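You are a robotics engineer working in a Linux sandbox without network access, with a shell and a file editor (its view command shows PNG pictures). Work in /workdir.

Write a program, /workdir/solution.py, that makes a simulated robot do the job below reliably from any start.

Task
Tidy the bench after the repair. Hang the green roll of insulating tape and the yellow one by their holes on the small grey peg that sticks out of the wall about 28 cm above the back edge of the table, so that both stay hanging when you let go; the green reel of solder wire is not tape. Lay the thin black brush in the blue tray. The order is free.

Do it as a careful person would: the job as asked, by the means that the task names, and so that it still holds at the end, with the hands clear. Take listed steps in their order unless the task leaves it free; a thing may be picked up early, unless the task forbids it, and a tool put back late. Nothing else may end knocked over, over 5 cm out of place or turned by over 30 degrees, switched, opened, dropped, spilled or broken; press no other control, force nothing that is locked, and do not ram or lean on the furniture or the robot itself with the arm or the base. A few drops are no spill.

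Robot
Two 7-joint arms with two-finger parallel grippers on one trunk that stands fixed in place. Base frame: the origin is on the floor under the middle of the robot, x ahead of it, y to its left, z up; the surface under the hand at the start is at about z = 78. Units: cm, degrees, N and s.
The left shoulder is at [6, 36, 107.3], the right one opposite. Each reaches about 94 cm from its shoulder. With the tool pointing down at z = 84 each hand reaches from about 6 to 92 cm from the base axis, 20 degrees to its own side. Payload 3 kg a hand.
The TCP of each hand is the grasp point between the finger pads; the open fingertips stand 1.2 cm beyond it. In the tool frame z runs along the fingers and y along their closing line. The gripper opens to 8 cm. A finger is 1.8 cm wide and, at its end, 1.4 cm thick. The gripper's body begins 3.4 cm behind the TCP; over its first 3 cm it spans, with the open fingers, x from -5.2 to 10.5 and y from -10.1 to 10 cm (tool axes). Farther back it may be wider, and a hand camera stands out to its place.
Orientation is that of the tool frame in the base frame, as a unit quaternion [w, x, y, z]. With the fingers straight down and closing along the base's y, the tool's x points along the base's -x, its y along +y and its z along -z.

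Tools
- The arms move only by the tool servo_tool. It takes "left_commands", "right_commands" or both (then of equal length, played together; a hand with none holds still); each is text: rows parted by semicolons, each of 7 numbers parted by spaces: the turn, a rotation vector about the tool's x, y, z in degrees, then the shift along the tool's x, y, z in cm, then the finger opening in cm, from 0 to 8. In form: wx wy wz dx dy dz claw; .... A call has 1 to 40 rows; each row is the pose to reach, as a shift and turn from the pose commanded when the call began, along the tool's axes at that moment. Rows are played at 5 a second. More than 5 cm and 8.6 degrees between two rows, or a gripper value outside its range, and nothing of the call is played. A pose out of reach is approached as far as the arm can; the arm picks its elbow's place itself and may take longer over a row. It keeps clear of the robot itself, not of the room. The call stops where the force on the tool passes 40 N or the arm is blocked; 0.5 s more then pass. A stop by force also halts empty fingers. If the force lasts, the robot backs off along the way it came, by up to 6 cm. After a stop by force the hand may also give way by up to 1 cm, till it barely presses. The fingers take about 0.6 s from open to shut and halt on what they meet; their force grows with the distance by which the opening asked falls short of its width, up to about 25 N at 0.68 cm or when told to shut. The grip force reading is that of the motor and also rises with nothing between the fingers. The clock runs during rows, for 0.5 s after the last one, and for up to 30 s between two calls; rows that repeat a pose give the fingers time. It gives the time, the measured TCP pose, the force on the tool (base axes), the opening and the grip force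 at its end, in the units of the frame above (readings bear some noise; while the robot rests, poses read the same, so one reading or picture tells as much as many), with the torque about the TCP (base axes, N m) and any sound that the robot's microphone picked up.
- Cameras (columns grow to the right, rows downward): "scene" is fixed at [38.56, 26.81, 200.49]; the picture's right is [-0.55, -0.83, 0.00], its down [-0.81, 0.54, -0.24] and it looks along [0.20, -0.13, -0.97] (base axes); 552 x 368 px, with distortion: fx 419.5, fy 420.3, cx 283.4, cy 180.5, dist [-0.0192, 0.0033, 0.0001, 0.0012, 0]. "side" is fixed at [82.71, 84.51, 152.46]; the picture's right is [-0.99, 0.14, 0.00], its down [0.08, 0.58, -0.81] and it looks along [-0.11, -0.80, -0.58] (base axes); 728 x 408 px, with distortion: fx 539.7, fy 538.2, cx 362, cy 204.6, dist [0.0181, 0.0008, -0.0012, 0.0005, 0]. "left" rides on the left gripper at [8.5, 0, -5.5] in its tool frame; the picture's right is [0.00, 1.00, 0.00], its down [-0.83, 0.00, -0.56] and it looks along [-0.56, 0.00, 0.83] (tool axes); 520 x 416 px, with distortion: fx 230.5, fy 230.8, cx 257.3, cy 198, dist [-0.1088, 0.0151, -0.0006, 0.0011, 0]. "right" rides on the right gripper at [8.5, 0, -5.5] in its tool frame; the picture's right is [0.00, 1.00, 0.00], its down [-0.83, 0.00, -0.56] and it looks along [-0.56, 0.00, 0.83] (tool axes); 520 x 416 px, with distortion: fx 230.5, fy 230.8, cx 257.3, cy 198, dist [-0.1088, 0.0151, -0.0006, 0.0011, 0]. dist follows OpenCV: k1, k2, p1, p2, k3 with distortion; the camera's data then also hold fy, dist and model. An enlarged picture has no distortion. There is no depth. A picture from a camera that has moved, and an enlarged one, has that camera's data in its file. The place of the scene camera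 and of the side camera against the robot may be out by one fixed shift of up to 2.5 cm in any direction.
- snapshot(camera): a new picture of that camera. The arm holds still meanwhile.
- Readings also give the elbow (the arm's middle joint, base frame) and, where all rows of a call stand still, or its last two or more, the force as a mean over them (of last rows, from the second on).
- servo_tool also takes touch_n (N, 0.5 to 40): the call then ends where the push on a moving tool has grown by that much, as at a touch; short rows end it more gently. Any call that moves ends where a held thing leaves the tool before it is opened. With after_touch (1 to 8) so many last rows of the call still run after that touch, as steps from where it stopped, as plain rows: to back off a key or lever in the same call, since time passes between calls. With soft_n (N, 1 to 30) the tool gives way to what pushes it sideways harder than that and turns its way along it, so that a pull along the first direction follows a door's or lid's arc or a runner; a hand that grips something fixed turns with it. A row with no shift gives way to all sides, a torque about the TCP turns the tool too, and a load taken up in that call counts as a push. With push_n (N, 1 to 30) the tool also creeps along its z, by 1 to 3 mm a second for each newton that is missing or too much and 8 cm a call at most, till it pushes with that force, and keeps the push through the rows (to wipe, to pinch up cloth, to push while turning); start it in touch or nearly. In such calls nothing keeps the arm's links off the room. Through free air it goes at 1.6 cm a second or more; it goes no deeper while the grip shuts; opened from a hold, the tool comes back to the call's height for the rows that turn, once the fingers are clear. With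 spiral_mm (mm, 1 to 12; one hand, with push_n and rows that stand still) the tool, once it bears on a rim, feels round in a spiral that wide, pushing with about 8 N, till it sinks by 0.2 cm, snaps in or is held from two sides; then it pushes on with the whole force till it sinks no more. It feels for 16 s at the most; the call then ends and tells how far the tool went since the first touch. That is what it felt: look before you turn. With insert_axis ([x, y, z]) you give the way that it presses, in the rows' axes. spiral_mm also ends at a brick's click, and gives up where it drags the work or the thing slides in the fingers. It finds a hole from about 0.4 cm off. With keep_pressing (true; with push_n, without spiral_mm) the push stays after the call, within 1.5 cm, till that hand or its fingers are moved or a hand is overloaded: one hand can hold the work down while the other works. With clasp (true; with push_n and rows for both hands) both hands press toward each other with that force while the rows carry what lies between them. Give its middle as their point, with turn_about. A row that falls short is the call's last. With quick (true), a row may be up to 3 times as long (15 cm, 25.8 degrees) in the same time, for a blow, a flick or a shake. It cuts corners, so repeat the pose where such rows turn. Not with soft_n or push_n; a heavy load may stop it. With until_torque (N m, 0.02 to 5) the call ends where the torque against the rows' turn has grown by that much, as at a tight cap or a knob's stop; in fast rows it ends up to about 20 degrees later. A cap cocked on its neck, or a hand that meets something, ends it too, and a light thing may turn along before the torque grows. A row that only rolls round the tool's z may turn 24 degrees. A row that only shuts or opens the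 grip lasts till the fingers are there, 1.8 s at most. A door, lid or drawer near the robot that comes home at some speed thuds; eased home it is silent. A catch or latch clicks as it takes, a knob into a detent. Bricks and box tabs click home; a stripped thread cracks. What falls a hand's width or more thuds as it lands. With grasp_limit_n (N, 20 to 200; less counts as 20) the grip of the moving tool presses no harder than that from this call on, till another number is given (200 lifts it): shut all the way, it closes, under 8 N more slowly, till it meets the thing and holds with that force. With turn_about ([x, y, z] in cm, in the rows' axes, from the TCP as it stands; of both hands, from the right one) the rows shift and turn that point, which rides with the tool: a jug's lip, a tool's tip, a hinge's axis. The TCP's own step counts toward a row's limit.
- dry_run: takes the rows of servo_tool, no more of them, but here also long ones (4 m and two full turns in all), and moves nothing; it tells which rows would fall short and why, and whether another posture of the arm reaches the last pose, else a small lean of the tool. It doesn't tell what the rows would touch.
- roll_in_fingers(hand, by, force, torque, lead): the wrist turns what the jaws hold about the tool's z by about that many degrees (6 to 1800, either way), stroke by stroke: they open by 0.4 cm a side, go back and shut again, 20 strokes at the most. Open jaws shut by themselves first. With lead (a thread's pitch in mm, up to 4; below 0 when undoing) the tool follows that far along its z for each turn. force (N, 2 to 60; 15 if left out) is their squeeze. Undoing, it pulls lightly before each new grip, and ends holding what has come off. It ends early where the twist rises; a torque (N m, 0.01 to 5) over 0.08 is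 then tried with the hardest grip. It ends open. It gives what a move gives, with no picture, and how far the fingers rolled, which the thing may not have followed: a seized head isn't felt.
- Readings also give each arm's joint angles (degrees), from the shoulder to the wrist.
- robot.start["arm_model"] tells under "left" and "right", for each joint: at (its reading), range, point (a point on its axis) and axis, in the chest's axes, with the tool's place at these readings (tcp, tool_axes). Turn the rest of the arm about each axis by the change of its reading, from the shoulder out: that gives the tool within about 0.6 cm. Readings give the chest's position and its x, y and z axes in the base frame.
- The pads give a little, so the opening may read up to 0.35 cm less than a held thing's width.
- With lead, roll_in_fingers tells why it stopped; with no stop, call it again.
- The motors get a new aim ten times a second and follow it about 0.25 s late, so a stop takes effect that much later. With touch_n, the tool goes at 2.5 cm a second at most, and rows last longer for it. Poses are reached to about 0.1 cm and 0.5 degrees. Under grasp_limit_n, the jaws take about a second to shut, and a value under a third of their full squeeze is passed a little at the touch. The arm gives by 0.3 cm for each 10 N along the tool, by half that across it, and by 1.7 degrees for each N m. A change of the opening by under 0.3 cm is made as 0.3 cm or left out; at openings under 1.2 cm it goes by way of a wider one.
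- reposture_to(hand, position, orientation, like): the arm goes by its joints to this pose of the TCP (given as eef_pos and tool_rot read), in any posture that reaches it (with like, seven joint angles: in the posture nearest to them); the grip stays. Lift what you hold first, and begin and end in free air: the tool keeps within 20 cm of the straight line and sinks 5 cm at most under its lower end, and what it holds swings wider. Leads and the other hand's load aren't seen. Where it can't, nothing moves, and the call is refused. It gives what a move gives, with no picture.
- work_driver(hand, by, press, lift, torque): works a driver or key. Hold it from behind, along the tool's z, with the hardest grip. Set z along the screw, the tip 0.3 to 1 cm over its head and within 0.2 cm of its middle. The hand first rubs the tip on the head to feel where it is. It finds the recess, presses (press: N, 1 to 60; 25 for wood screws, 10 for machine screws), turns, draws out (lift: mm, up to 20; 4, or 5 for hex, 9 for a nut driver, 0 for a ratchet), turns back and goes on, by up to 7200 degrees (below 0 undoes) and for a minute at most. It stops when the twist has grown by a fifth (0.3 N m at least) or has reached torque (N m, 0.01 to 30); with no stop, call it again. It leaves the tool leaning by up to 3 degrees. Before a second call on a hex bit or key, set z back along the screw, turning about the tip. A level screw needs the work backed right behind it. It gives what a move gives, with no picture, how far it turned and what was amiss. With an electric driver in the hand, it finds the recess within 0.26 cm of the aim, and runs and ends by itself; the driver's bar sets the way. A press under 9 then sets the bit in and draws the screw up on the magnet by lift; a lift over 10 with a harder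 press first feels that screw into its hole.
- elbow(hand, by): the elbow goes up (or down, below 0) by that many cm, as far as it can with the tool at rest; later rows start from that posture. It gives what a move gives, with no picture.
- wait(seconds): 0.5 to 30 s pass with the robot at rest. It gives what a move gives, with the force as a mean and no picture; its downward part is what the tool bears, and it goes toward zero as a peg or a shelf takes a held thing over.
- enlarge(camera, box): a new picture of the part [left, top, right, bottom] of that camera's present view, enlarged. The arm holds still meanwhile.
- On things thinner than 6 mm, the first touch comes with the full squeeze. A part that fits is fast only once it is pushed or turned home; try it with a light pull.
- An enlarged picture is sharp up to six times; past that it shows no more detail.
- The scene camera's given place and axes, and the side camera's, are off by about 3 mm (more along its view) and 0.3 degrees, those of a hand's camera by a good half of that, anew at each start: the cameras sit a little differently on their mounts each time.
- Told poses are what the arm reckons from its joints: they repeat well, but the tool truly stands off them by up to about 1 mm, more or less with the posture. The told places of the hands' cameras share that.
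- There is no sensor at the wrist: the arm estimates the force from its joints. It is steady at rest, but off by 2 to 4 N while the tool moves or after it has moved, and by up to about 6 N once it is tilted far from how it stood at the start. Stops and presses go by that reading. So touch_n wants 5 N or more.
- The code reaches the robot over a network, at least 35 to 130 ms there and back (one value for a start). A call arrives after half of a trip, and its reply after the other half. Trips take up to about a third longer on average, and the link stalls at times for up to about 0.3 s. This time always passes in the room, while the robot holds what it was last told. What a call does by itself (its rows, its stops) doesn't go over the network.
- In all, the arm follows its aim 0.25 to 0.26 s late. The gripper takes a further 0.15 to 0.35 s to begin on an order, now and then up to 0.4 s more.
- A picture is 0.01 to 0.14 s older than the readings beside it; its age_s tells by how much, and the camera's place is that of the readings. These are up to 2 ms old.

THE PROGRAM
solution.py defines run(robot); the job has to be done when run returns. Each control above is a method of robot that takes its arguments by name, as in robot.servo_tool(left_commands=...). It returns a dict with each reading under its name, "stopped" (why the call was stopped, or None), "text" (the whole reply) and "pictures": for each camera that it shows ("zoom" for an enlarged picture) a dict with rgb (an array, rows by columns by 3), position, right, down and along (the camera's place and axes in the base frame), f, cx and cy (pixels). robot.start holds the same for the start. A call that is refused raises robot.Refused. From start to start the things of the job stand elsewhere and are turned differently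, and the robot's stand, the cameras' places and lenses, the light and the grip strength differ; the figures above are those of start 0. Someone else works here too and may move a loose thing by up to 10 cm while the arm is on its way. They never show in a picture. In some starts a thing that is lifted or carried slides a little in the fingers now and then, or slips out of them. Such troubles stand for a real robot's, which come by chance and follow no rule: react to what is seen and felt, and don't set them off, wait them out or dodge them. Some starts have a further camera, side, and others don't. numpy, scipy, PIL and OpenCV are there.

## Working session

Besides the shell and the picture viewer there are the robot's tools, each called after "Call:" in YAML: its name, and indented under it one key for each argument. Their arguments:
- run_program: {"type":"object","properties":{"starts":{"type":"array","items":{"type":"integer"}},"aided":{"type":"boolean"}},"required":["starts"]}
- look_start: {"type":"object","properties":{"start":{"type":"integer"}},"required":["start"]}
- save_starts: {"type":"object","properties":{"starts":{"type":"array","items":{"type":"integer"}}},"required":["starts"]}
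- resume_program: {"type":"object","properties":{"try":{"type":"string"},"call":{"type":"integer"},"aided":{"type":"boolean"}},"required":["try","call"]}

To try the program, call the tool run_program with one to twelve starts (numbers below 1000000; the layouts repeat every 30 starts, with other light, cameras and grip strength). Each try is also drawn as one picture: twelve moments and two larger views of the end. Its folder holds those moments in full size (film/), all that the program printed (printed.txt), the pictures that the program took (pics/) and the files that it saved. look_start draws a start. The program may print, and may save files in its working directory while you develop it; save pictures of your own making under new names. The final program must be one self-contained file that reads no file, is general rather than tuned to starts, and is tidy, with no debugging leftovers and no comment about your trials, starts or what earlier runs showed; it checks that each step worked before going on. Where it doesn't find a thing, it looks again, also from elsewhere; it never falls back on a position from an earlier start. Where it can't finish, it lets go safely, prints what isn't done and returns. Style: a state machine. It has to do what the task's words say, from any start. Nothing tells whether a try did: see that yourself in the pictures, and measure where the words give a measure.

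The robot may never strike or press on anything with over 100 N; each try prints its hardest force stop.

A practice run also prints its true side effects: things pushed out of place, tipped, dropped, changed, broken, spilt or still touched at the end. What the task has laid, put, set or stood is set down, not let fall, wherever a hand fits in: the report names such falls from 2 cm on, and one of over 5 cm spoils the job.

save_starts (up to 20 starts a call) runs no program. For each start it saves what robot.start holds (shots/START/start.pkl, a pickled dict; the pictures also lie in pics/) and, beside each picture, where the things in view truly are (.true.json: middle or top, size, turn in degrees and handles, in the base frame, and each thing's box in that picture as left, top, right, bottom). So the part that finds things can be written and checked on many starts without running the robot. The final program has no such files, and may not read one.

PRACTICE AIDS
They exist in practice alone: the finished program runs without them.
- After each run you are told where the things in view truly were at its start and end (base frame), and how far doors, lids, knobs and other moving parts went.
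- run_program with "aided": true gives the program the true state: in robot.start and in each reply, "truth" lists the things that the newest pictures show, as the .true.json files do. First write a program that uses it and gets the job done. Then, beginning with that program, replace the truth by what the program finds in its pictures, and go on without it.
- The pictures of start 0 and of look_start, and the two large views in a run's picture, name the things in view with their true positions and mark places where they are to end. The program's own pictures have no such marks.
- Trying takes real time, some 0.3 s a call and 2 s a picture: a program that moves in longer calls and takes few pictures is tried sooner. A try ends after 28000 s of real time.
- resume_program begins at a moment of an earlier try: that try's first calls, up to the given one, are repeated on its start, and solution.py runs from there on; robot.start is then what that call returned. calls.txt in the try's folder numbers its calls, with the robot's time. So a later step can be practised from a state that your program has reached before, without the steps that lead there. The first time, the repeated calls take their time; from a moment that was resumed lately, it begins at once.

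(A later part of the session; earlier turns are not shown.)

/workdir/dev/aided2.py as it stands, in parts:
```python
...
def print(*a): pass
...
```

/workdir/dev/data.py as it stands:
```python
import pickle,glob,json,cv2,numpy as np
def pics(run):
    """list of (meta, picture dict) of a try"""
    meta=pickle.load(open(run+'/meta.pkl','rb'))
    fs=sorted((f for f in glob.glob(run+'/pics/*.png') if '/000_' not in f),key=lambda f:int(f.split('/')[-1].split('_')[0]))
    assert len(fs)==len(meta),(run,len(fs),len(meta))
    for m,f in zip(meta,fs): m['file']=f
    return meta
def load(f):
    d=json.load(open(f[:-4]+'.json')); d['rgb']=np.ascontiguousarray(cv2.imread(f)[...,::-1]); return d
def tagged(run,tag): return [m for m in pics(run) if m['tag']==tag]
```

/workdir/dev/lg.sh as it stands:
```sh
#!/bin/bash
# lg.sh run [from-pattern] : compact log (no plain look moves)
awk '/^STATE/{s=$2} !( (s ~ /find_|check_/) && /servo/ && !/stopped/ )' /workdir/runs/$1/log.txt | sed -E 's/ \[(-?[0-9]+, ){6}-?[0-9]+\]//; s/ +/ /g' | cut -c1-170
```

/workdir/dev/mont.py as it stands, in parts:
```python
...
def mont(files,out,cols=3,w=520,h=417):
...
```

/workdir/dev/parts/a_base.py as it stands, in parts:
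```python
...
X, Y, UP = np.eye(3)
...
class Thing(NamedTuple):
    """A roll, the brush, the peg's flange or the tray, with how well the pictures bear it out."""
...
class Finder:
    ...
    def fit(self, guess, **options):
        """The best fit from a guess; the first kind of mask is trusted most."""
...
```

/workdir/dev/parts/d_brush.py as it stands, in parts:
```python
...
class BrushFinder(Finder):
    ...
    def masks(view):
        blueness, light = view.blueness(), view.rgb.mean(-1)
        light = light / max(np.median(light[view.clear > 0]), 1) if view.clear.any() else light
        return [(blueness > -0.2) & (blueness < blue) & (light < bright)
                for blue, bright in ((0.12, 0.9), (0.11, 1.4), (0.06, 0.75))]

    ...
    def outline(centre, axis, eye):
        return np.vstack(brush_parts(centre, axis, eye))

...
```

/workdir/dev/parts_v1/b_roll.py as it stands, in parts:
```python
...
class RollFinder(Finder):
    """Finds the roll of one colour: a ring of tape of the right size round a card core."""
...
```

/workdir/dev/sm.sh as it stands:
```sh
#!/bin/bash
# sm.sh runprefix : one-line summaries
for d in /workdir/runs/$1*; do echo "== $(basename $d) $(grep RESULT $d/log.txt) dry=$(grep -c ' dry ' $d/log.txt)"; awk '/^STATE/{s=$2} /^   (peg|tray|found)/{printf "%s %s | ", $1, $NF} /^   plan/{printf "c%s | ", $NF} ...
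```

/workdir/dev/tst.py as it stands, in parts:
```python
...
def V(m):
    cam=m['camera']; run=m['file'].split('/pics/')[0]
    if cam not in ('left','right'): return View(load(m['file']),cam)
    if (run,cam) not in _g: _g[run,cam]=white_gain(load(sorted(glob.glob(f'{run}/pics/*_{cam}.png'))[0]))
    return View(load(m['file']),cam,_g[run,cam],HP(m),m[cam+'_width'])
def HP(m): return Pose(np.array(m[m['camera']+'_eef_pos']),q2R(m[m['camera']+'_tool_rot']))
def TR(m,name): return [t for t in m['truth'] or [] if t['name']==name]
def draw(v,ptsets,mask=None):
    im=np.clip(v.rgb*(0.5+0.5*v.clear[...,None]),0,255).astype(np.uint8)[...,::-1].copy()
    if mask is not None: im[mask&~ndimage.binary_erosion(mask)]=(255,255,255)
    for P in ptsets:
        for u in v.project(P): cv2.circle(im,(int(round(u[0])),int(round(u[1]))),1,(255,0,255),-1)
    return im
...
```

Call:
run_program:
  starts: [3,5,6,7,13,19,34,44]
  aided: true

```text
start 3: the program ran to its end; ended at 796 s after 654 calls; force stops 0; side effects: none; picture: runs/010_start3/film.png
truly, at the start (base frame, cm): insulating tape middle [74.5, 21.5, 78.9], turned -90.0 degrees; tape peg top [101.0, 30.0, 106.5], turned -90.0 degrees; insulating tape middle [66.5, 21.0, 78.9], turned -90.0 degrees; anti-static brush middle [29.7, -8.5, 78.7], turned 19.0 degrees; parts tray top [32.0, -32.0, 78.3], turned 0.0 degrees; heating plate middle [56.0, 38.5, 81.5], turned -90.0 degrees; heating plate dial middle [48.6, 32.3, 81.1], turned to 0.0 degrees (shut 0.0, open 270.0); cell tester slider middle [52.3, 24.4, 80.7], slid to -0.0 (shut 0.0, open 0.4); yellow and red screwdriver middle [58.8, -4.3, 80.8], turned -75.0 degrees; remote number three key middle [56.0, -7.6, 79.7], slid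 to -0.0 (shut 0.0, open 0.1); remote channel down key middle [58.5, -7.2, 79.7], slid to -0.0 (shut 0.0, open 0.1); remote number six key middle [54.9, -7.7, 79.7], slid to -0.0 (shut 0.0, open 0.1); remote number nine key middle [53.8, -7.8, 79.7], slid to -0.0 (shut 0.0, open 0.1); remote exit key middle [61.5, -7.2, 79.7], slid to -0.0 (shut 0.0, open 0.1); remote last key middle [52.7, -8.0, 79.7], slid to -0.0 (shut 0.0, open 0.1); remote number two key middle [55.9, -6.0, 79.7], slid to -0.0 (shut 0.0, open 0.1)
truly, at the end (base frame, cm): insulating tape middle [74.5, 21.5, 78.9], turned -90.0 degrees; tape peg top [101.0, 30.0, 106.5], turned -90.0 degrees; insulating tape middle [100.4, 30.1, 104.9], turned -42.0 degrees; anti-static brush middle [36.9, -31.4, 79.1], turned 90.0 degrees; parts tray top [32.0, -32.0, 78.3], turned 0.0 degrees; heating plate middle [56.0, 38.5, 81.5], turned -90.0 degrees; heating plate dial middle [48.6, 32.3, 81.1], turned to 0.0 degrees (shut 0.0, open 270.0); charger start key middle [47.3, -41.3, 79.7], slid to -0.0 (shut 0.0, open 0.2); battery charger middle [53.5, -38.5, 79.9], turned -90.0 degrees; soldering iron middle [62.4, -53.5, 82.1], turned 90.0 degrees; soldering iron lead middle [58.8, -47.6, 78.8]; ultrasonic bath lid middle [57.6, 70.0, 90.1], turned to -0.0 degrees (shut 0.0, open 105.0); cell tester slider middle [52.3, 24.4, 80.7], slid to -0.0 (shut 0.0, open 0.4); spare phone battery middle [50.0, -29.4, 78.2], turned -88.0 degrees; green circuit board middle [49.5, 55.5, 78.1], turned -10.0 degrees; spare phone battery middle [32.0, -37.0, 78.6], turned 2.0 degrees
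truly, parts that move: heating plate dial turns from 0 (shut) to 270 (open) degrees: 0 at the start, 0 to 0 on the way, 0 at the end; cell tester slider slides from 0 (shut) to 4 (open) mm: -0 at the start, -0 to -0 on the way, -0 at the end; remote number three key slides from 0 (shut) to 1 (open) mm: -0 at the start, -0 to -0 on the way, -0 at the end; remote channel down key slides from 0 (shut) to 1 (open) mm: -0 at the start, -0 to -0 on the way, -0 at the end; remote number six key slides from 0 (shut) to 1 (open) mm: -0 at the start, -0 to -0 on the way, -0 at the end; remote number nine key slides from 0 (shut) to 1 (open) mm: -0 at the start, -0 to -0 on the way, -0 at the end; remote exit key slides from 0 (shut) to 1 (open) mm: -0 at the start, -0 to -0 on the way, -0 at the end; remote last key slides from 0 (shut) to 1 (open) mm: -0 at the start, -0 to -0 on the way, -0 at the end
Setback with the green roll: it is no longer where it was seen.
Setback with the green roll: it is no longer where it was seen.
Setback with the green roll: it is no longer where it was seen.
Setback with the green roll: it is no longer where it was seen.
Setback with the green roll: it is no longer where it was seen.
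Setback with the green roll: it is no longer where it was seen.
Setback with the green roll: it is no longer where it was seen.
Setback with the green roll: it is no longer where it was seen.
Setback with the green roll: it is no longer where it was seen.
Setback with the green roll: it is no longer where it was seen.
Setback with the green roll: it is no longer where it was seen.
Setback with the green roll: it is no longer where it was seen.
Setback with the green roll: it is no longer where it was seen.
Setback with the green roll: it is no longer where it was seen.
Setback with the green roll: it is no longer where it was seen.
Setback with the green roll: it is no longer where it was seen.
Setback with the green roll: it is no longer where it was seen.
Setback with the green roll: it is no longer where it was seen.
Setback with the green roll: it is no longer where it was seen.
Setback with the green roll: it is no longer where it was seen.
Setback with the yellow roll: stopped in row 5 (left hand): the held thing left the tool.
Setback with the yellow roll: it is no longer where it was seen.
Setback with the yellow roll: it is no longer where it was seen.
Setback with the yellow roll: it is no longer where it was seen.
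Setback with the yellow roll: it is no longer where it was seen.
Setback with the yellow roll: it is no longer where it was seen.
Setback with the yellow roll: it is no longer where it was seen.
Not done: the green roll is not put away (it is no longer where it was seen).

start 5: the program ran to its end; ended at 197 s after 167 calls; force stops 0; side effects: none; picture: runs/010_start5/film.png
truly, at the start (base frame, cm): insulating tape middle [74.5, 26.5, 78.9], turned -90.0 degrees; tape peg top [101.0, 35.0, 106.5], turned -90.0 degrees; insulating tape middle [66.5, 26.0, 78.9], turned -90.0 degrees; anti-static brush middle [28.7, -1.6, 78.7], turned -100.0 degrees; parts tray top [32.0, -27.0, 78.3], turned 0.0 degrees; heating plate dial middle [48.6, 37.3, 81.1], turned to 0.0 degrees (shut 0.0, open 270.0); cell tester slider middle [52.3, 29.4, 80.7], slid to -0.0 (shut 0.0, open 0.4); heating plate middle [56.0, 43.5, 81.5], turned -90.0 degrees; cell tester middle [50.5, 26.5, 79.4], turned -90.0 degrees; triple-a cell middle [57.8, 26.5, 78.9], turned -90.0 degrees; triple-a cell middle [59.5, 26.5, 78.9], turned -90.0 degrees; triple-a cell middle [61.2, 26.5, 78.9], turned -90.0 degrees; cell dish middle [59.5, 26.5, 78.7], turned -90.0 degrees; remote last key middle [52.7, -3.0, 79.7], slid to -0.0 (shut 0.0, open 0.1); remote number zero key middle [52.5, -1.4, 79.7], slid to -0.0 (shut 0.0, open 0.1); remote list key middle [52.3, 0.2, 79.7], slid to -0.0 (shut 0.0, open 0.1)
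truly, at the end (base frame, cm): insulating tape middle [102.3, 35.0, 104.7], turned 83.0 degrees; tape peg top [101.0, 35.0, 106.5], turned -90.0 degrees; insulating tape middle [100.1, 34.9, 104.9], turned 62.0 degrees; anti-static brush middle [37.4, -25.8, 79.1], turned -90.0 degrees; parts tray top [32.0, -27.0, 78.3], turned 0.0 degrees; heating plate middle [56.0, 43.5, 81.5], turned -90.0 degrees; soldering iron middle [62.4, -48.5, 82.1], turned 90.0 degrees; charger start key middle [47.3, -36.3, 79.7], slid to -0.0 (shut 0.0, open 0.2); cell tester slider middle [52.3, 29.4, 80.7], slid to -0.0 (shut 0.0, open 0.4); battery charger middle [53.5, -33.5, 79.9], turned -90.0 degrees; soldering iron lead middle [58.8, -42.6, 78.8]; cell tester middle [50.5, 26.5, 79.4], turned -90.0 degrees; soldering iron stand middle [60.9, -48.5, 80.8], turned 90.0 degrees; triple-a cell middle [57.8, 26.5, 78.9], turned -90.0 degrees; spare phone battery middle [50.0, -24.4, 78.2], turned -88.0 degrees; triple-a cell middle [59.5, 26.5, 78.9], turned -90.0 degrees
truly, parts that move: heating plate dial turns from 0 (shut) to 270 (open) degrees: 0 at the start, 0 to 0 on the way, 0 at the end; cell tester slider slides from 0 (shut) to 4 (open) mm: -0 at the start, -0 to -0 on the way, -0 at the end; remote last key slides from 0 (shut) to 1 (open) mm: -0 at the start, -0 to -0 on the way, -0 at the end; remote number zero key slides from 0 (shut) to 1 (open) mm: -0 at the start, -0 to -0 on the way, -0 at the end; remote list key slides from 0 (shut) to 1 (open) mm: -0 at the start, -0 to -0 on the way, -0 at the end; charger start key slides from 0 (shut) to 2 (open) mm: -0 at the start, -0 to -0 on the way, -0 at the end; spray bottle trigger turns from 0 (shut) to 20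 (open) degrees: -0 at the start, -0 to -0 on the way, -0 at the end; press crank turns from 0 (shut) to 1440 (open) degrees: 0 at the start, 0 to 0 on the way, 0 at the end
Setback with the green roll: stopped in row 4 (left hand): the held thing left the tool.

start 6: the program ran to its end; ended at 668 s after 531 calls; force stops 0; side effects: none; picture: runs/010_start6/film.png
truly, at the start (base frame, cm): insulating tape middle [74.5, 21.5, 78.9], turned -90.0 degrees; tape peg top [101.0, 30.0, 106.5], turned -90.0 degrees; insulating tape middle [66.5, 21.0, 78.9], turned -90.0 degrees; anti-static brush middle [35.7, 12.8, 78.7], turned 115.0 degrees; parts tray top [32.0, -32.0, 78.3], turned 0.0 degrees; heating plate dial middle [48.6, 32.3, 81.1], turned to 0.0 degrees (shut 0.0, open 270.0); heating plate middle [56.0, 38.5, 81.5], turned -90.0 degrees; cell tester slider middle [52.3, 24.3, 80.7], slid to -0.0 (shut 0.0, open 0.4); remote list key middle [52.3, -4.8, 79.7], slid to -0.0 (shut 0.0, open 0.1); remote number zero key middle [52.5, -6.4, 79.7], slid to -0.0 (shut 0.0, open 0.1); remote number seven key middle [53.4, -4.7, 79.7], slid to -0.0 (shut 0.0, open 0.1); remote number eight key middle [53.6, -6.2, 79.7], slid to -0.0 (shut 0.0, open 0.1); remote last key middle [52.7, -8.0, 79.7], slid to -0.0 (shut 0.0, open 0.1); remote number nine key middle [53.8, -7.8, 79.7], slid to -0.0 (shut 0.0, open 0.1); yellow and red screwdriver middle [58.8, -4.3, 80.8], turned -75.0 degrees; cell tester middle [50.5, 21.5, 79.4], turned -90.0 degrees
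truly, at the end (base frame, cm): insulating tape middle [73.2, 18.8, 78.9], turned -91.0 degrees; tape peg top [101.0, 30.0, 106.5], turned -90.0 degrees; insulating tape middle [100.3, 30.0, 104.8], turned -8.0 degrees; anti-static brush middle [37.0, -30.9, 79.1], turned 89.0 degrees; parts tray top [32.0, -32.0, 78.3], turned 0.0 degrees; heating plate middle [56.0, 38.5, 81.5], turned -90.0 degrees; heating plate dial middle [48.6, 32.3, 81.1], turned to 0.0 degrees (shut 0.0, open 270.0); charger start key middle [47.3, -41.3, 79.7], slid to -0.0 (shut 0.0, open 0.2); battery charger middle [53.5, -38.5, 79.9], turned -90.0 degrees; soldering iron middle [62.4, -53.5, 82.1], turned 90.0 degrees; soldering iron lead middle [58.8, -47.6, 78.8]; ultrasonic bath lid middle [57.6, 70.0, 90.1], turned to -0.0 degrees (shut 0.0, open 105.0); cell tester slider middle [52.3, 24.3, 80.7], slid to -0.0 (shut 0.0, open 0.4); spare phone battery middle [50.0, -29.4, 78.2], turned -88.0 degrees; green circuit board middle [49.5, 55.5, 78.1], turned -10.0 degrees; polishing sponge middle [33.0, 50.0, 78.9]
truly, parts that move: heating plate dial turns from 0 (shut) to 270 (open) degrees: 0 at the start, 0 to 0 on the way, 0 at the end; cell tester slider slides from 0 (shut) to 4 (open) mm: -0 at the start, -0 to -0 on the way, -0 at the end; remote list key slides from 0 (shut) to 1 (open) mm: -0 at the start, -0 to -0 on the way, -0 at the end; remote number zero key slides from 0 (shut) to 1 (open) mm: -0 at the start, -0 to -0 on the way, -0 at the end; remote number seven key slides from 0 (shut) to 1 (open) mm: -0 at the start, -0 to -0 on the way, -0 at the end; remote number eight key slides from 0 (shut) to 1 (open) mm: -0 at the start, -0 to -0 on the way, -0 at the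 end; remote last key slides from 0 (shut) to 1 (open) mm: -0 at the start, -0 to -0 on the way, -0 at the end; remote number nine key slides from 0 (shut) to 1 (open) mm: -0 at the start, -0 to -0 on the way, -0 at the end
Setback with the green roll: it is no longer where it was seen.
Setback with the green roll: it is no longer where it was seen.
Setback with the green roll: it is no longer where it was seen.
Setback with the green roll: it is no longer where it was seen.
Setback with the green roll: it is no longer where it was seen.
Setback with the green roll: it is no longer where it was seen.
Setback with the green roll: it is no longer where it was seen.
Setback with the green roll: it is no longer where it was seen.
Setback with the green roll: it is no longer where it was seen.
Setback with the green roll: it is no longer where it was seen.
Setback with the green roll: it is no longer where it was seen.
Setback with the green roll: it is no longer where it was seen.
Setback with the green roll: it is no longer where it was seen.
Setback with the green roll: it is no longer where it was seen.
Setback with the green roll: it is no longer where it was seen.
Setback with the green roll: it is no longer where it was seen.
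Setback with the green roll: it is no longer where it was seen.
Setback with the green roll: it is no longer where it was seen.
Setback with the green roll: it is no longer where it was seen.
Setback with the green roll: it is no longer where it was seen.
Not done: the green roll is not put away (it is no longer where it was seen).

start 7: the program ran to its end; ended at 176 s after 145 calls; force stops 0; side effects: none; picture: runs/010_start7/film.png
truly, at the start (base frame, cm): insulating tape middle [74.6, 17.4, 78.9], turned -82.0 degrees; tape peg top [101.0, 25.0, 106.5], turned -90.0 degrees; insulating tape middle [66.5, 16.0, 78.9], turned -90.0 degrees; anti-static brush middle [26.4, 12.1, 78.7], turned -178.0 degrees; parts tray top [32.0, -37.0, 78.3], turned 0.0 degrees; heating plate middle [56.0, 33.5, 81.5], turned -90.0 degrees; heating plate dial middle [48.6, 27.3, 81.1], turned to 0.0 degrees (shut 0.0, open 270.0); cell tester slider middle [52.3, 19.3, 80.7], slid to -0.0 (shut 0.0, open 0.4); ultrasonic bath lid middle [57.6, 65.0, 90.1], turned to -0.0 degrees (shut 0.0, open 105.0); press crank middle [81.5, 49.9, 90.2], turned to 0.0 degrees (shut 0.0, open 1440.0); spray bottle trigger middle [92.5, 40.6, 100.5], turned to -0.0 degrees (shut 0.0, open 20.0); yellow and red screwdriver middle [58.8, -9.3, 80.8], turned -75.0 degrees; cell tester middle [50.5, 16.5, 79.4], turned -90.0 degrees; triple-a cell middle [57.8, 16.5, 78.9], turned -90.0 degrees; green circuit board middle [49.5, 50.5, 78.1], turned -10.0 degrees; triple-a cell middle [59.5, 16.5, 78.9], turned -90.0 degrees
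truly, at the end (base frame, cm): insulating tape middle [102.4, 24.9, 104.7], turned 48.0 degrees; tape peg top [101.0, 25.0, 106.5], turned -90.0 degrees; insulating tape middle [100.1, 25.0, 104.9], turned 8.0 degrees; anti-static brush middle [36.9, -35.5, 79.1], turned -90.0 degrees; parts tray top [32.0, -37.0, 78.3], turned 0.0 degrees; ultrasonic bath lid middle [57.6, 65.0, 90.1], turned to -0.0 degrees (shut 0.0, open 105.0); heating plate middle [56.0, 33.5, 81.5], turned -90.0 degrees; charger start key middle [47.3, -46.3, 79.7], slid to -0.0 (shut 0.0, open 0.2); battery charger middle [53.5, -43.5, 79.9], turned -90.0 degrees; spare phone battery middle [50.0, -34.4, 78.2], turned -88.0 degrees; green circuit board middle [49.5, 50.5, 78.1], turned -10.0 degrees; soldering iron middle [62.4, -58.5, 82.1], turned 90.0 degrees; soldering iron lead middle [58.8, -52.6, 78.8]; polishing sponge middle [33.0, 45.0, 78.9]; spare phone battery middle [32.0, -42.0, 78.6], turned 2.0 degrees; parts tray middle [32.0, -37.0, 80.0], turned 0.0 degrees
truly, parts that move: heating plate dial turns from 0 (shut) to 270 (open) degrees: 0 at the start, 0 to 0 on the way, 0 at the end; cell tester slider slides from 0 (shut) to 4 (open) mm: -0 at the start, -0 to -0 on the way, -0 at the end; ultrasonic bath lid turns from 0 (shut) to 105 (open) degrees: -0 at the start, -0 to -0 on the way, -0 at the end; press crank turns from 0 (shut) to 1440 (open) degrees: 0 at the start, 0 to 0 on the way, 0 at the end; spray bottle trigger turns from 0 (shut) to 20 (open) degrees: -0 at the start, -0 to -0 on the way, -0 at the end; charger start key slides from 0 (shut) to 2 (open) mm: -0 at the start, -0 to -0 on the way, -0 at the end; press platen slides from 0 (shut) to 24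 (open) mm: 0 at the start, 0 to 0 on the way, 0 at the end; label printer key slides from 0 (shut) to 2 (open) mm: -0 at the start, -0 to -0 on the way, -0 at the end

start 13: the program ran to its end; ended at 194 s after 181 calls; force stops 0; side effects: none; picture: runs/010_start13/film.png
truly, at the start (base frame, cm): insulating tape middle [74.9, 18.2, 78.9], turned 10.0 degrees; tape peg top [101.0, 25.0, 106.5], turned -90.0 degrees; insulating tape middle [66.5, 16.0, 78.9], turned -90.0 degrees; anti-static brush middle [28.1, -6.2, 78.7], turned -68.0 degrees; parts tray top [32.0, -37.0, 78.3], turned 0.0 degrees; heating plate dial middle [48.6, 27.3, 81.1], turned to 0.0 degrees (shut 0.0, open 270.0); cell tester slider middle [52.3, 19.3, 80.7], slid to -0.0 (shut 0.0, open 0.4); heating plate middle [56.0, 33.5, 81.5], turned -90.0 degrees; yellow and red screwdriver middle [58.8, -9.3, 80.8], turned -75.0 degrees; cell tester middle [50.5, 16.5, 79.4], turned -90.0 degrees
truly, at the end (base frame, cm): insulating tape middle [102.9, 25.0, 104.7], turned 90.0 degrees; tape peg top [101.0, 25.0, 106.5], turned -90.0 degrees; insulating tape middle [100.2, 24.9, 104.9], turned 39.0 degrees; anti-static brush middle [36.5, -35.8, 79.1], turned -90.0 degrees; parts tray top [32.0, -37.0, 78.3], turned 0.0 degrees; ultrasonic bath lid middle [57.6, 65.0, 90.1], turned to -0.0 degrees (shut 0.0, open 105.0); heating plate middle [56.0, 33.5, 81.5], turned -90.0 degrees; charger start key middle [47.3, -46.3, 79.7], slid to -0.0 (shut 0.0, open 0.2); battery charger middle [53.5, -43.5, 79.9], turned -90.0 degrees; heating plate dial middle [48.6, 27.3, 81.1], turned to 0.0 degrees (shut 0.0, open 270.0); spare phone battery middle [50.0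, -34.4, 78.2], turned -88.0 degrees; green circuit board middle [49.5, 50.5, 78.1], turned -10.0 degrees; soldering iron middle [62.4, -58.5, 82.1], turned 90.0 degrees; polishing sponge middle [33.0, 45.0, 78.9]; soldering iron lead middle [58.8, -52.6, 78.8]; spare phone battery middle [32.0, -42.0, 78.6], turned 2.0 degrees
truly, parts that move: heating plate dial turns from 0 (shut) to 270 (open) degrees: 0 at the start, 0 to 0 on the way, 0 at the end; cell tester slider slides from 0 (shut) to 4 (open) mm: -0 at the start, -0 to -0 on the way, -0 at the end; spray bottle trigger turns from 0 (shut) to 20 (open) degrees: -0 at the start, -0 to -0 on the way, -0 at the end; press crank turns from 0 (shut) to 1440 (open) degrees: 0 at the start, 0 to 0 on the way, 0 at the end; press platen slides from 0 (shut) to 24 (open) mm: 0 at the start, 0 to 0 on the way, 0 at the end; label printer key slides from 0 (shut) to 2 (open) mm: -0 at the start, -0 to -0 on the way, -0 at the end; ultrasonic bath lid turns from 0 (shut) to 105 (open) degrees: -0 at the start, -0 to -0 on the way, -0 at the end; remote last key slides from 0 (shut) to 1 (open) mm: -0 at the start, -0 to -0 on the way, -0 at the end
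Setback with the green roll: there is no room within reach for the hand.

start 19: the program ran to its end; ended at 232 s after 182 calls; force stops 0; side effects: none; picture: runs/010_start19/film.png
truly, at the start (base frame, cm): insulating tape middle [74.5, 16.5, 78.9], turned -90.0 degrees; tape peg top [101.0, 25.0, 106.5], turned -90.0 degrees; insulating tape middle [66.5, 16.0, 78.9], turned -90.0 degrees; anti-static brush middle [38.8, 6.6, 78.7], turned -154.0 degrees; parts tray top [32.0, -37.0, 78.3], turned 0.0 degrees; heating plate middle [56.0, 33.5, 81.5], turned -90.0 degrees; heating plate dial middle [48.6, 27.3, 81.1], turned to 0.0 degrees (shut 0.0, open 270.0); yellow and red screwdriver middle [58.8, -9.3, 80.8], turned -75.0 degrees; cell tester slider middle [52.3, 19.3, 80.7], slid to -0.0 (shut 0.0, open 0.4); remote exit key middle [61.5, -12.2, 79.7], slid to -0.0 (shut 0.0, open 0.1); remote right arrow key middle [62.8, -11.4, 79.7], slid to -0.0 (shut 0.0, open 0.1); remote channel down key middle [58.5, -12.3, 79.7], slid to -0.0 (shut 0.0, open 0.1); remote down arrow key middle [61.6, -10.5, 79.7], slid to -0.0 (shut 0.0, open 0.1); remote ok key middle [62.6, -10.4, 79.7], slid to -0.0 (shut 0.0, open 0.1); remote play key middle [64.2, -11.9, 79.7], slid to -0.0 (shut 0.0, open 0.1); remote text key middle [57.2, -12.4, 79.7], slid to -0.0 (shut 0.0, open 0.1)
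truly, at the end (base frame, cm): insulating tape middle [102.7, 25.0, 104.7], turned 80.0 degrees; tape peg top [101.0, 25.0, 106.5], turned -90.0 degrees; insulating tape middle [100.6, 25.0, 104.8], turned -23.0 degrees; anti-static brush middle [36.8, -36.7, 79.1], turned 90.0 degrees; parts tray top [32.0, -37.0, 78.3], turned 0.0 degrees; ultrasonic bath lid middle [57.6, 65.0, 90.1], turned to -0.0 degrees (shut 0.0, open 105.0); heating plate middle [56.0, 33.5, 81.5], turned -90.0 degrees; charger start key middle [47.3, -46.3, 79.7], slid to -0.0 (shut 0.0, open 0.2); battery charger middle [53.5, -43.5, 79.9], turned -90.0 degrees; heating plate dial middle [48.6, 27.3, 81.1], turned to 0.0 degrees (shut 0.0, open 270.0); spare phone battery middle [50.0, -34.4, 78.2], turned -88.0 degrees; green circuit board middle [49.5, 50.5, 78.1], turned -10.0 degrees; soldering iron middle [62.4, -58.5, 82.1], turned 90.0 degrees; polishing sponge middle [33.0, 45.0, 78.9]; soldering iron lead middle [58.8, -52.6, 78.8]; spare phone battery middle [32.0, -42.0, 78.6], turned 2.0 degrees
truly, parts that move: heating plate dial turns from 0 (shut) to 270 (open) degrees: 0 at the start, 0 to 0 on the way, 0 at the end; cell tester slider slides from 0 (shut) to 4 (open) mm: -0 at the start, -0 to -0 on the way, -0 at the end; remote exit key slides from 0 (shut) to 1 (open) mm: -0 at the start, -0 to -0 on the way, -0 at the end; remote right arrow key slides from 0 (shut) to 1 (open) mm: -0 at the start, -0 to -0 on the way, -0 at the end; remote channel down key slides from 0 (shut) to 1 (open) mm: -0 at the start, -0 to -0 on the way, -0 at the end; remote down arrow key slides from 0 (shut) to 1 (open) mm: -0 at the start, -0 to -0 on the way, -0 at the end; remote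 ok key slides from 0 (shut) to 1 (open) mm: -0 at the start, -0 to -0 on the way, -0 at the end; remote play key slides from 0 (shut) to 1 (open) mm: -0 at the start, -0 to -0 on the way, -0 at the end
Setback with the green roll: it is no longer where it was seen.
Setback with the green roll: it is no longer where it was seen.

start 34: the program ran to its end; ended at 211 s after 175 calls; force stops 0; side effects: none; picture: runs/010_start34/film.png
truly, at the start (base frame, cm): insulating tape middle [74.5, 26.5, 78.9], turned -90.0 degrees; tape peg top [101.0, 35.0, 106.5], turned -90.0 degrees; insulating tape middle [66.5, 26.0, 78.9], turned -90.0 degrees; anti-static brush middle [21.1, 12.3, 78.7], turned 83.0 degrees; parts tray top [32.0, -27.0, 78.3], turned 0.0 degrees; heating plate dial middle [48.6, 37.3, 81.1], turned to 0.0 degrees (shut 0.0, open 270.0); cell tester slider middle [52.3, 29.3, 80.7], slid to -0.0 (shut 0.0, open 0.4); heating plate middle [56.0, 43.5, 81.5], turned -90.0 degrees; cell tester middle [50.5, 26.5, 79.4], turned -90.0 degrees; triple-a cell middle [57.8, 26.5, 78.9], turned -90.0 degrees; triple-a cell middle [59.5, 26.5, 78.9], turned -90.0 degrees; cell dish middle [59.5, 26.5, 78.7], turned -90.0 degrees; triple-a cell middle [61.2, 26.5, 78.9], turned -90.0 degrees
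truly, at the end (base frame, cm): insulating tape middle [102.4, 35.0, 104.7], turned -83.0 degrees; tape peg top [101.0, 35.0, 106.5], turned -90.0 degrees; insulating tape middle [100.1, 35.0, 104.9], turned 3.0 degrees; anti-static brush middle [36.6, -26.2, 79.1], turned 90.0 degrees; parts tray top [32.0, -27.0, 78.3], turned 0.0 degrees; heating plate dial middle [48.6, 37.3, 81.1], turned to 0.0 degrees (shut 0.0, open 270.0); heating plate middle [56.0, 43.5, 81.5], turned -90.0 degrees; soldering iron middle [62.4, -48.5, 82.1], turned 90.0 degrees; charger start key middle [47.3, -36.3, 79.7], slid to -0.0 (shut 0.0, open 0.2); battery charger middle [53.5, -33.5, 79.9], turned -90.0 degrees; cell tester slider middle [52.3, 29.3, 80.7], slid to -0.0 (shut 0.0, open 0.4); soldering iron lead middle [58.8, -42.6, 78.8]; cell tester middle [50.5, 26.5, 79.4], turned -90.0 degrees; soldering iron stand middle [60.8, -48.5, 80.8], turned 90.0 degrees; triple-a cell middle [57.8, 26.5, 78.9], turned -90.0 degrees; spare phone battery middle [50.0, -24.4, 78.2], turned -88.0 degrees
truly, parts that move: heating plate dial turns from 0 (shut) to 270 (open) degrees: 0 at the start, 0 to 0 on the way, 0 at the end; cell tester slider slides from 0 (shut) to 4 (open) mm: -0 at the start, -0 to -0 on the way, -0 at the end; charger start key slides from 0 (shut) to 2 (open) mm: -0 at the start, -0 to -0 on the way, -0 at the end; spray bottle trigger turns from 0 (shut) to 20 (open) degrees: -0 at the start, -0 to -0 on the way, -0 at the end; press crank turns from 0 (shut) to 1440 (open) degrees: 0 at the start, 0 to 0 on the way, 0 at the end; label printer key slides from 0 (shut) to 2 (open) mm: -0 at the start, -0 to -0 on the way, -0 at the end; remote power key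 slides from 0 (shut) to 1 (open) mm: -0 at the start, -0 to -0 on the way, -0 at the end; remote last key slides from 0 (shut) to 1 (open) mm: -0 at the start, -0 to -0 on the way, -0 at the end
Setback with the brush: it is no longer where it was seen.

start 44: the program ran to its end; ended at 167 s after 142 calls; force stops 0; side effects: none; picture: runs/010_start44/film.png
truly, at the start (base frame, cm): insulating tape middle [74.8, 25.2, 78.9], turned 14.0 degrees; tape peg top [101.0, 35.0, 106.5], turned -90.0 degrees; insulating tape middle [66.5, 26.0, 78.9], turned -90.0 degrees; anti-static brush middle [34.7, 13.8, 78.7], turned 85.0 degrees; parts tray top [32.0, -27.0, 78.3], turned 0.0 degrees; heating plate dial middle [48.6, 37.3, 81.1], turned to 0.0 degrees (shut 0.0, open 270.0)
truly, at the end (base frame, cm): insulating tape middle [102.4, 35.0, 104.7], turned 93.0 degrees; tape peg top [101.0, 35.0, 106.5], turned -90.0 degrees; insulating tape middle [100.1, 35.0, 104.9], turned -9.0 degrees; anti-static brush middle [37.0, -26.6, 79.1], turned 90.0 degrees; parts tray top [32.0, -27.0, 78.3], turned 0.0 degrees; heating plate dial middle [48.6, 37.3, 81.1], turned to 0.0 degrees (shut 0.0, open 270.0); heating plate middle [56.0, 43.5, 81.5], turned -90.0 degrees; soldering iron middle [62.4, -48.5, 82.1], turned 90.0 degrees; charger start key middle [47.3, -36.3, 79.7], slid to -0.0 (shut 0.0, open 0.2); battery charger middle [53.5, -33.5, 79.9], turned -90.0 degrees; soldering iron lead middle [58.8, -42.6, 78.8]; cell tester middle [50.5, 26.5, 79.4], turned -90.0 degrees; soldering iron stand middle [60.9, -48.5, 80.8], turned 90.0 degrees; triple-a cell middle [57.8, 26.5, 78.9], turned -90.0 degrees; spare phone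 battery middle [50.0, -24.4, 78.2], turned -88.0 degrees; triple-a cell middle [59.5, 26.5, 78.9], turned -90.0 degrees
truly, parts that move: heating plate dial turns from 0 (shut) to 270 (open) degrees: 0 at the start, 0 to 0 on the way, 0 at the end; spray bottle trigger turns from 0 (shut) to 20 (open) degrees: -0 at the start, -0 to -0 on the way, -0 at the end; press crank turns from 0 (shut) to 1440 (open) degrees: 0 at the start, 0 to 0 on the way, 0 at the end; label printer key slides from 0 (shut) to 2 (open) mm: -0 at the start, -0 to -0 on the way, -0 at the end; cell tester slider slides from 0 (shut) to 4 (open) mm: -0 at the start, -0 to -0 on the way, -0 at the end; remote power key slides from 0 (shut) to 1 (open) mm: -0 at the start, -0 to -0 on the way, -0 at the end; remote news key slides from 0 (shut) to 1 (open) mm: -0 at the start, -0 to -0 on the way, -0 at the end; camera screw turns from 0 (shut) to 1080 (open) degrees: 0 at the start, 0 to 0 on the way, 0 at the end
```

```bash
cd /workdir; dev/sm.sh 010_ | cut -c1-330; for s in 3 6 19 34; do echo == $s; dev/lg.sh 010_start$s | grep -B5 'SETBACK' | head -13 | cut -c1-130; done; dev/lg.sh 010_start13 | grep -B3 -A3 SETBACK | cut -c1-200; dev/lg.sh 010_start13 | grep -m3 -E 'dry|found'
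```

```text
== 010_start13 RESULT [(True, 1), (True, 0), (True, 0)] dry=27
peg 0.89 | found 1.0 | !! found 1.0 | c0.09 | 1.0 1.0 1.0 0.94 0.89 found 1.0 | c0.54 | 0.92 0.93 0.99 0.89 0.74 tray 0.88 | found 0.97 | c0.28 | 1.0 0.96 0.96 c0.57 | 
== 010_start19 RESULT [(True, 2), (True, 0), (True, 0)] dry=0
peg 0.9 | found 0.99 | c0.07 | 1.0 0.38 !! found 1.0 | c-0.04 | 0.99 0.37 !! found 0.99 | c-0.04 | 0.98 0.49 1.0 0.94 0.88 found 0.96 | c0.19 | 0.97 0.81 1.0 0.93 0.89 tray 0.87 | found 0.91 | c0.63 | 1.0 0.97 0.9 c0.91 | 
== 010_start3 RESULT [(False, 20), (True, 7), (True, 0)] dry=0
peg 0.87 | found 0.99 | c0.21 | 0.99 0.26 !! found 0.99 | c0.17 | 0.88 0.26 !! found 0.99 | c0.19 | 0.95 0.28 !! found 0.99 | c0.1 | 0.93 0.28 !! found 0.99 | c0.15 | 0.95 0.28 !! found 0.99 | c0.18 | 0.88 0.26 !! found 0.99 | c0.45 | 1.0 0.26 !! found 0.99 | c0.12 | 0.98 0.27 !! found 0.99 | c0.27 | 0.97 0.27 !! found 0.99 | c0
== 010_start34 RESULT [(True, 0), (True, 0), (True, 1)] dry=0
peg 0.93 | found 1.0 | c0.78 | 1.0 0.99 1.0 1.0 0.94 found 0.99 | c0.42 | 1.0 0.91 0.81 1.0 0.91 tray 0.84 | found 0.99 | c0.38 | 1.0 0.0 !! tray 0.85 | found 0.97 | c0.05 | 0.86 0.9 1.0 c0.39 | 
== 010_start44 RESULT [(True, 0), (True, 0), (True, 0)] dry=0
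peg 0.92 | found 1.0 | c0.06 | 1.0 1.0 0.94 1.0 0.95 found 1.0 | c0.19 | 0.93 0.9 0.77 0.93 0.86 tray 0.84 | found 0.96 | c0.21 | 0.98 0.9 1.0 c0.41 | 
== 010_start5 RESULT [(True, 1), (True, 0), (True, 0)] dry=0
peg 0.91 | found 1.0 | c-0.02 | 0.97 0.97 1.0 !! found 1.0 | c-0.03 | 0.99 0.96 1.0 0.92 0.86 found 0.98 | c0.4 | 0.9 0.93 0.94 0.91 0.87 tray 0.82 | found 0.97 | c0.14 | 0.98 0.97 1.0 c0.49 | 
== 010_start6 RESULT [(False, 20), (True, 0), (True, 0)] dry=0
peg 0.93 | found 0.99 | c-0.04 | 0.97 0.09 !! found 0.97 | c0.07 | 0.97 0.51 !! found 0.97 | c0.05 | 0.95 0.53 !! found 0.97 | c0.01 | 0.97 0.51 !! found 0.97 | c0.06 | 0.97 0.54 !! found 0.97 | c0.02 | 0.95 0.52 !! found 0.98 | c0.07 | 0.95 0.53 !! found 0.98 | c0.04 | 0.97 0.53 !! found 0.97 | c0.01 | 0.97 0.53 !! found 0.96 |
== 010_start7 RESULT [(True, 0), (True, 0), (True, 0)] dry=0
peg 0.95 | found 1.0 | c-0.05 | 1.0 0.99 1.0 0.94 0.88 found 0.99 | c0.25 | 0.95 0.99 1.0 0.94 0.91 tray 0.92 | found 1.0 | c0.2 | 1.0 1.0 0.92 c0.52 | 
== 3
 #30 servo l 31.4 [74.6, 21.48, 94.43] w 8.0 F [-0.8, -0.1, -0.9] 
 #31 servo l 32.6 [74.54, 21.48, 88.43] w 8.0 F [0.0, -0.6, 1.3] 
 see [74.57 21.58 78.9 ] [-0. -0. 1.] 0.99 tool [-0.08 0.11 9.53]
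 #33 servo l 37.0 [74.6, 21.6, 79.36] w 8.0 F [-1.8, -0.7, 1.1] 
 see [74.71 21.59 78.9 ] [-0. -0. 1.] 0.26 tool [-0.1 -0.04 0.46]
!! SETBACK GRIP_ROLL it is no longer where it was seen
--
 #50 servo l 55.7 [74.62, 21.55, 94.44] w 8.0 F [-1.8, 0.9, -1.0] 
 #51 servo l 57.0 [74.53, 21.5, 88.43] w 8.0 F [-0.3, 0.7, 0.4] 
 see [74.68 21.52 78.9 ] [-0. -0. 1.] 0.88 tool [-0.17 0.1 9.53]
 #53 servo l 61.5 [74.71, 21.55, 79.3] w 8.0 F [0.6, 1.5, -0.6] 
 see [74.74 21.52 78.9 ] [-0. 0. 1.] 0.26 tool [-0.03 -0.02 0.4 ]
!! SETBACK GRIP_ROLL it is no longer where it was seen
== 6
 #31 servo l 34.1 [74.59, 21.35, 88.3] w 8.01 F [-0.3, 0.3, 1.2] 
 see [74.72 21.32 78.9 ] [-0. 0. 1.] 0.97 tool [-0.13 0.02 9.4 ]
 #33 servo l 38.2 [74.72, 21.32, 81.22] w 8.01 F [0.6, -0.6, 2.1] stopped in row 7 (left hand): the force on the tool changed by a
 truth insu[73.2, 18.8, 78.9]/-91/0
 see [75.8 16.73 78.9 ] [-0. 0. 1.] 0.09 tool [-2.25 -4.14 2.33]
!! SETBACK GRIP_ROLL it is no longer where it was seen
--
 #50 servo l 55.9 [73.23, 18.57, 94.47] w 8.01 F [0.3, 1.6, 1.1] 
 #51 servo l 57.2 [73.26, 18.66, 88.42] w 8.01 F [1.1, 0.4, 0.7] 
 see [73.33 18.57 78.9 ] [-0. 0. 1.] 0.97 tool [-0.07 -0.01 9.52]
 #53 servo l 61.6 [73.34, 18.67, 79.39] w 8.01 F [0.5, 0.1, 1.4] 
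 see [74.3 18.42 78.9 ] [-0. 0. 1.] 0.51 tool [-0.96 0.26 0.49]
!! SETBACK GRIP_ROLL it is no longer where it was seen
== 19
 #30 servo l 31.6 [74.77, 16.53, 94.45] w 7.99 F [0.7, -0.1, 0.2] 
 #31 servo l 32.8 [74.73, 16.54, 88.43] w 7.99 F [0.4, -1.9, 0.0] 
 see [74.83 16.52 78.9 ] [-0. 0. 1.] 1.0 tool [-0.06 -0.02 9.53]
 #33 servo l 37.2 [74.84, 16.6, 79.35] w 7.99 F [-1.0, 1.0, -0.4] 
 see [74.88 16.51 78.9 ] [-0. 0. 1.] 0.38 tool [-0.04 -0.09 0.45]
!! SETBACK GRIP_ROLL it is no longer where it was seen
--
 #50 servo l 58.4 [74.79, 16.41, 94.3] w 7.99 F [-0.3, -0.8, 0.4] 
 #51 servo l 59.4 [74.69, 16.54, 88.42] w 7.99 F [0.2, 0.2, -0.5] 
 see [74.81 16.44 78.9 ] [-0. -0. 1.] 0.99 tool [-0.12 -0.09 9.52]
 #53 servo l 63.8 [74.86, 16.38, 79.3] w 7.99 F [0.2, 0.0, -2.0] 
 see [74.89 16.4 78.9 ] [-0. -0. 1.] 0.37 tool [-0.03 0.03 0.4 ]
!! SETBACK GRIP_ROLL it is no longer where it was seen
== 34
 #125 servo r 144.7 [20.89, 12.71, 88.48] w 3.58 F [1.6, -0.8, -0.2] 
 see [21.15 12.33 78.8 ] [0.12 0.99 0. ] 1.0 tool [ 0.29 -0.32 9.68]
 #127 servo r 149.2 [21.2, 12.66, 79.32] w 3.58 F [1.4, 0.1, -0.2] 
 truth anti[24.8, 3.2, 78.7]/83/0
 see [18.63 14.15 78.8 ] [-0.09 1. 0. ] 0.0 tool [-1.17 2.73 0.51]
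!! SETBACK GRIP_BRUSH it is no longer where it was seen
 #52 dry left hand would fall short: row 1, 2, 3 (row 1: joint 4 at its end (1 is at the shoulder); short by 10.2 cm and 29.0 degrees; another posture of the arm reaches 
 #53 dry left hand would fall short: row 1, 2, 3 (row 1: joint 4 at its end (1 is at the shoulder); short by 8.3 cm and 18.0 degrees; another posture of the arm reaches t
 #54 dry left hand would fall short: row 1, 2, 3 (row 1: joint 4 at its end (1 is at the shoulder); short by 8.4 cm and 10.0 degrees; another posture of the arm reaches t
!! SETBACK GRIP_ROLL there is no room within reach for the hand
STATE recover the green roll
STATE next_task the green roll
STATE find_roll the green roll
 found [75.01 18.14 78.9 ] [-0. 0. 1.] 1.0
 #29 dry left hand would fall short: row 1, 2, 3 (row 1: joint 4 at its end (1 is at the shoulder); short by 9.1 cm and 18.0 degrees; another posture of the arm reaches t
 #30 dry left hand would fall short: row 1, 2, 3 (row 1: joint 4 at its end (1 is at the shoulder); short by 9.2 cm and 10.0 degrees; another posture of the arm reaches t
```

```bash
cd /workdir; cat > /tmp/t1.py <<'EOF'
exec(open('/workdir/dev/tst.py').read())
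ims=[]
for s,ks in ((3,(0,1)),(6,(2,3)),(19,(0,1))):
    M=[m for m in pics(f'/workdir/runs/010_start{s}') if m['tag']=='grip_roll']
    for k in ks:
        m=M[k]; v=V(m); F=RollFinder([v],'green')
        T=[t for t in TR(m,'insulating tape') if t['centre'][0]>70]
        c=np.array(T[0]['centre']); r=F.fit(Thing(c,UP),hold_z=1e3,hold_axis=1e4); print(s,k,m['file'],c,r,HP(m).at)
        im=draw(v,[F.outline(r.centre,r.axis,v.eye)],F.masks(v)[0]); ims.append(im[60:400,60:460])
mont(ims,'/workdir/view/m.png',3,500,425)
EOF
python3 /tmp/t1.py
```

```text
3 0 /workdir/runs/010_start3/pics/037_left.png [74.5 21.5 78.9] Thing(centre=array([74.56, 21.59, 78.9 ]), axis=array([-0., -0.,  1.]), score=np.float64(1.0)) [74.54 21.48 88.43]
3 1 /workdir/runs/010_start3/pics/040_left.png [74.5 21.5 78.9] Thing(centre=array([74.7 , 21.62, 78.9 ]), axis=array([-0.,  0.,  1.]), score=np.float64(0.2681712044049722)) [74.6  21.6  79.36]
6 2 /workdir/runs/010_start6/pics/062_left.png [73.2 18.8 78.9] Thing(centre=array([73.33, 18.57, 78.9 ]), axis=array([-0.,  0.,  1.]), score=np.float64(0.9746794344808963)) [73.26 18.66 88.42]
6 3 /workdir/runs/010_start6/pics/065_left.png [73.2 18.8 78.9] Thing(centre=array([74.31, 18.42, 78.9 ]), axis=array([-0.,  0.,  1.]), score=np.float64(0.5106044634238043)) [73.34 18.67 79.39]
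19 0 /workdir/runs/010_start19/pics/037_left.png [74.5 16.5 78.9] Thing(centre=array([74.83, 16.52, 78.9 ]), axis=array([-0.,  0.,  1.]), score=np.float64(1.0)) [74.73 16.54 88.43]
19 1 /workdir/runs/010_start19/pics/040_left.png [74.5 16.5 78.9] Thing(centre=array([74.87, 16.52, 78.9 ]), axis=array([ 0., -0.,  1.]), score=np.float64(0.38115327811869376)) [74.84 16.6  79.35]
```

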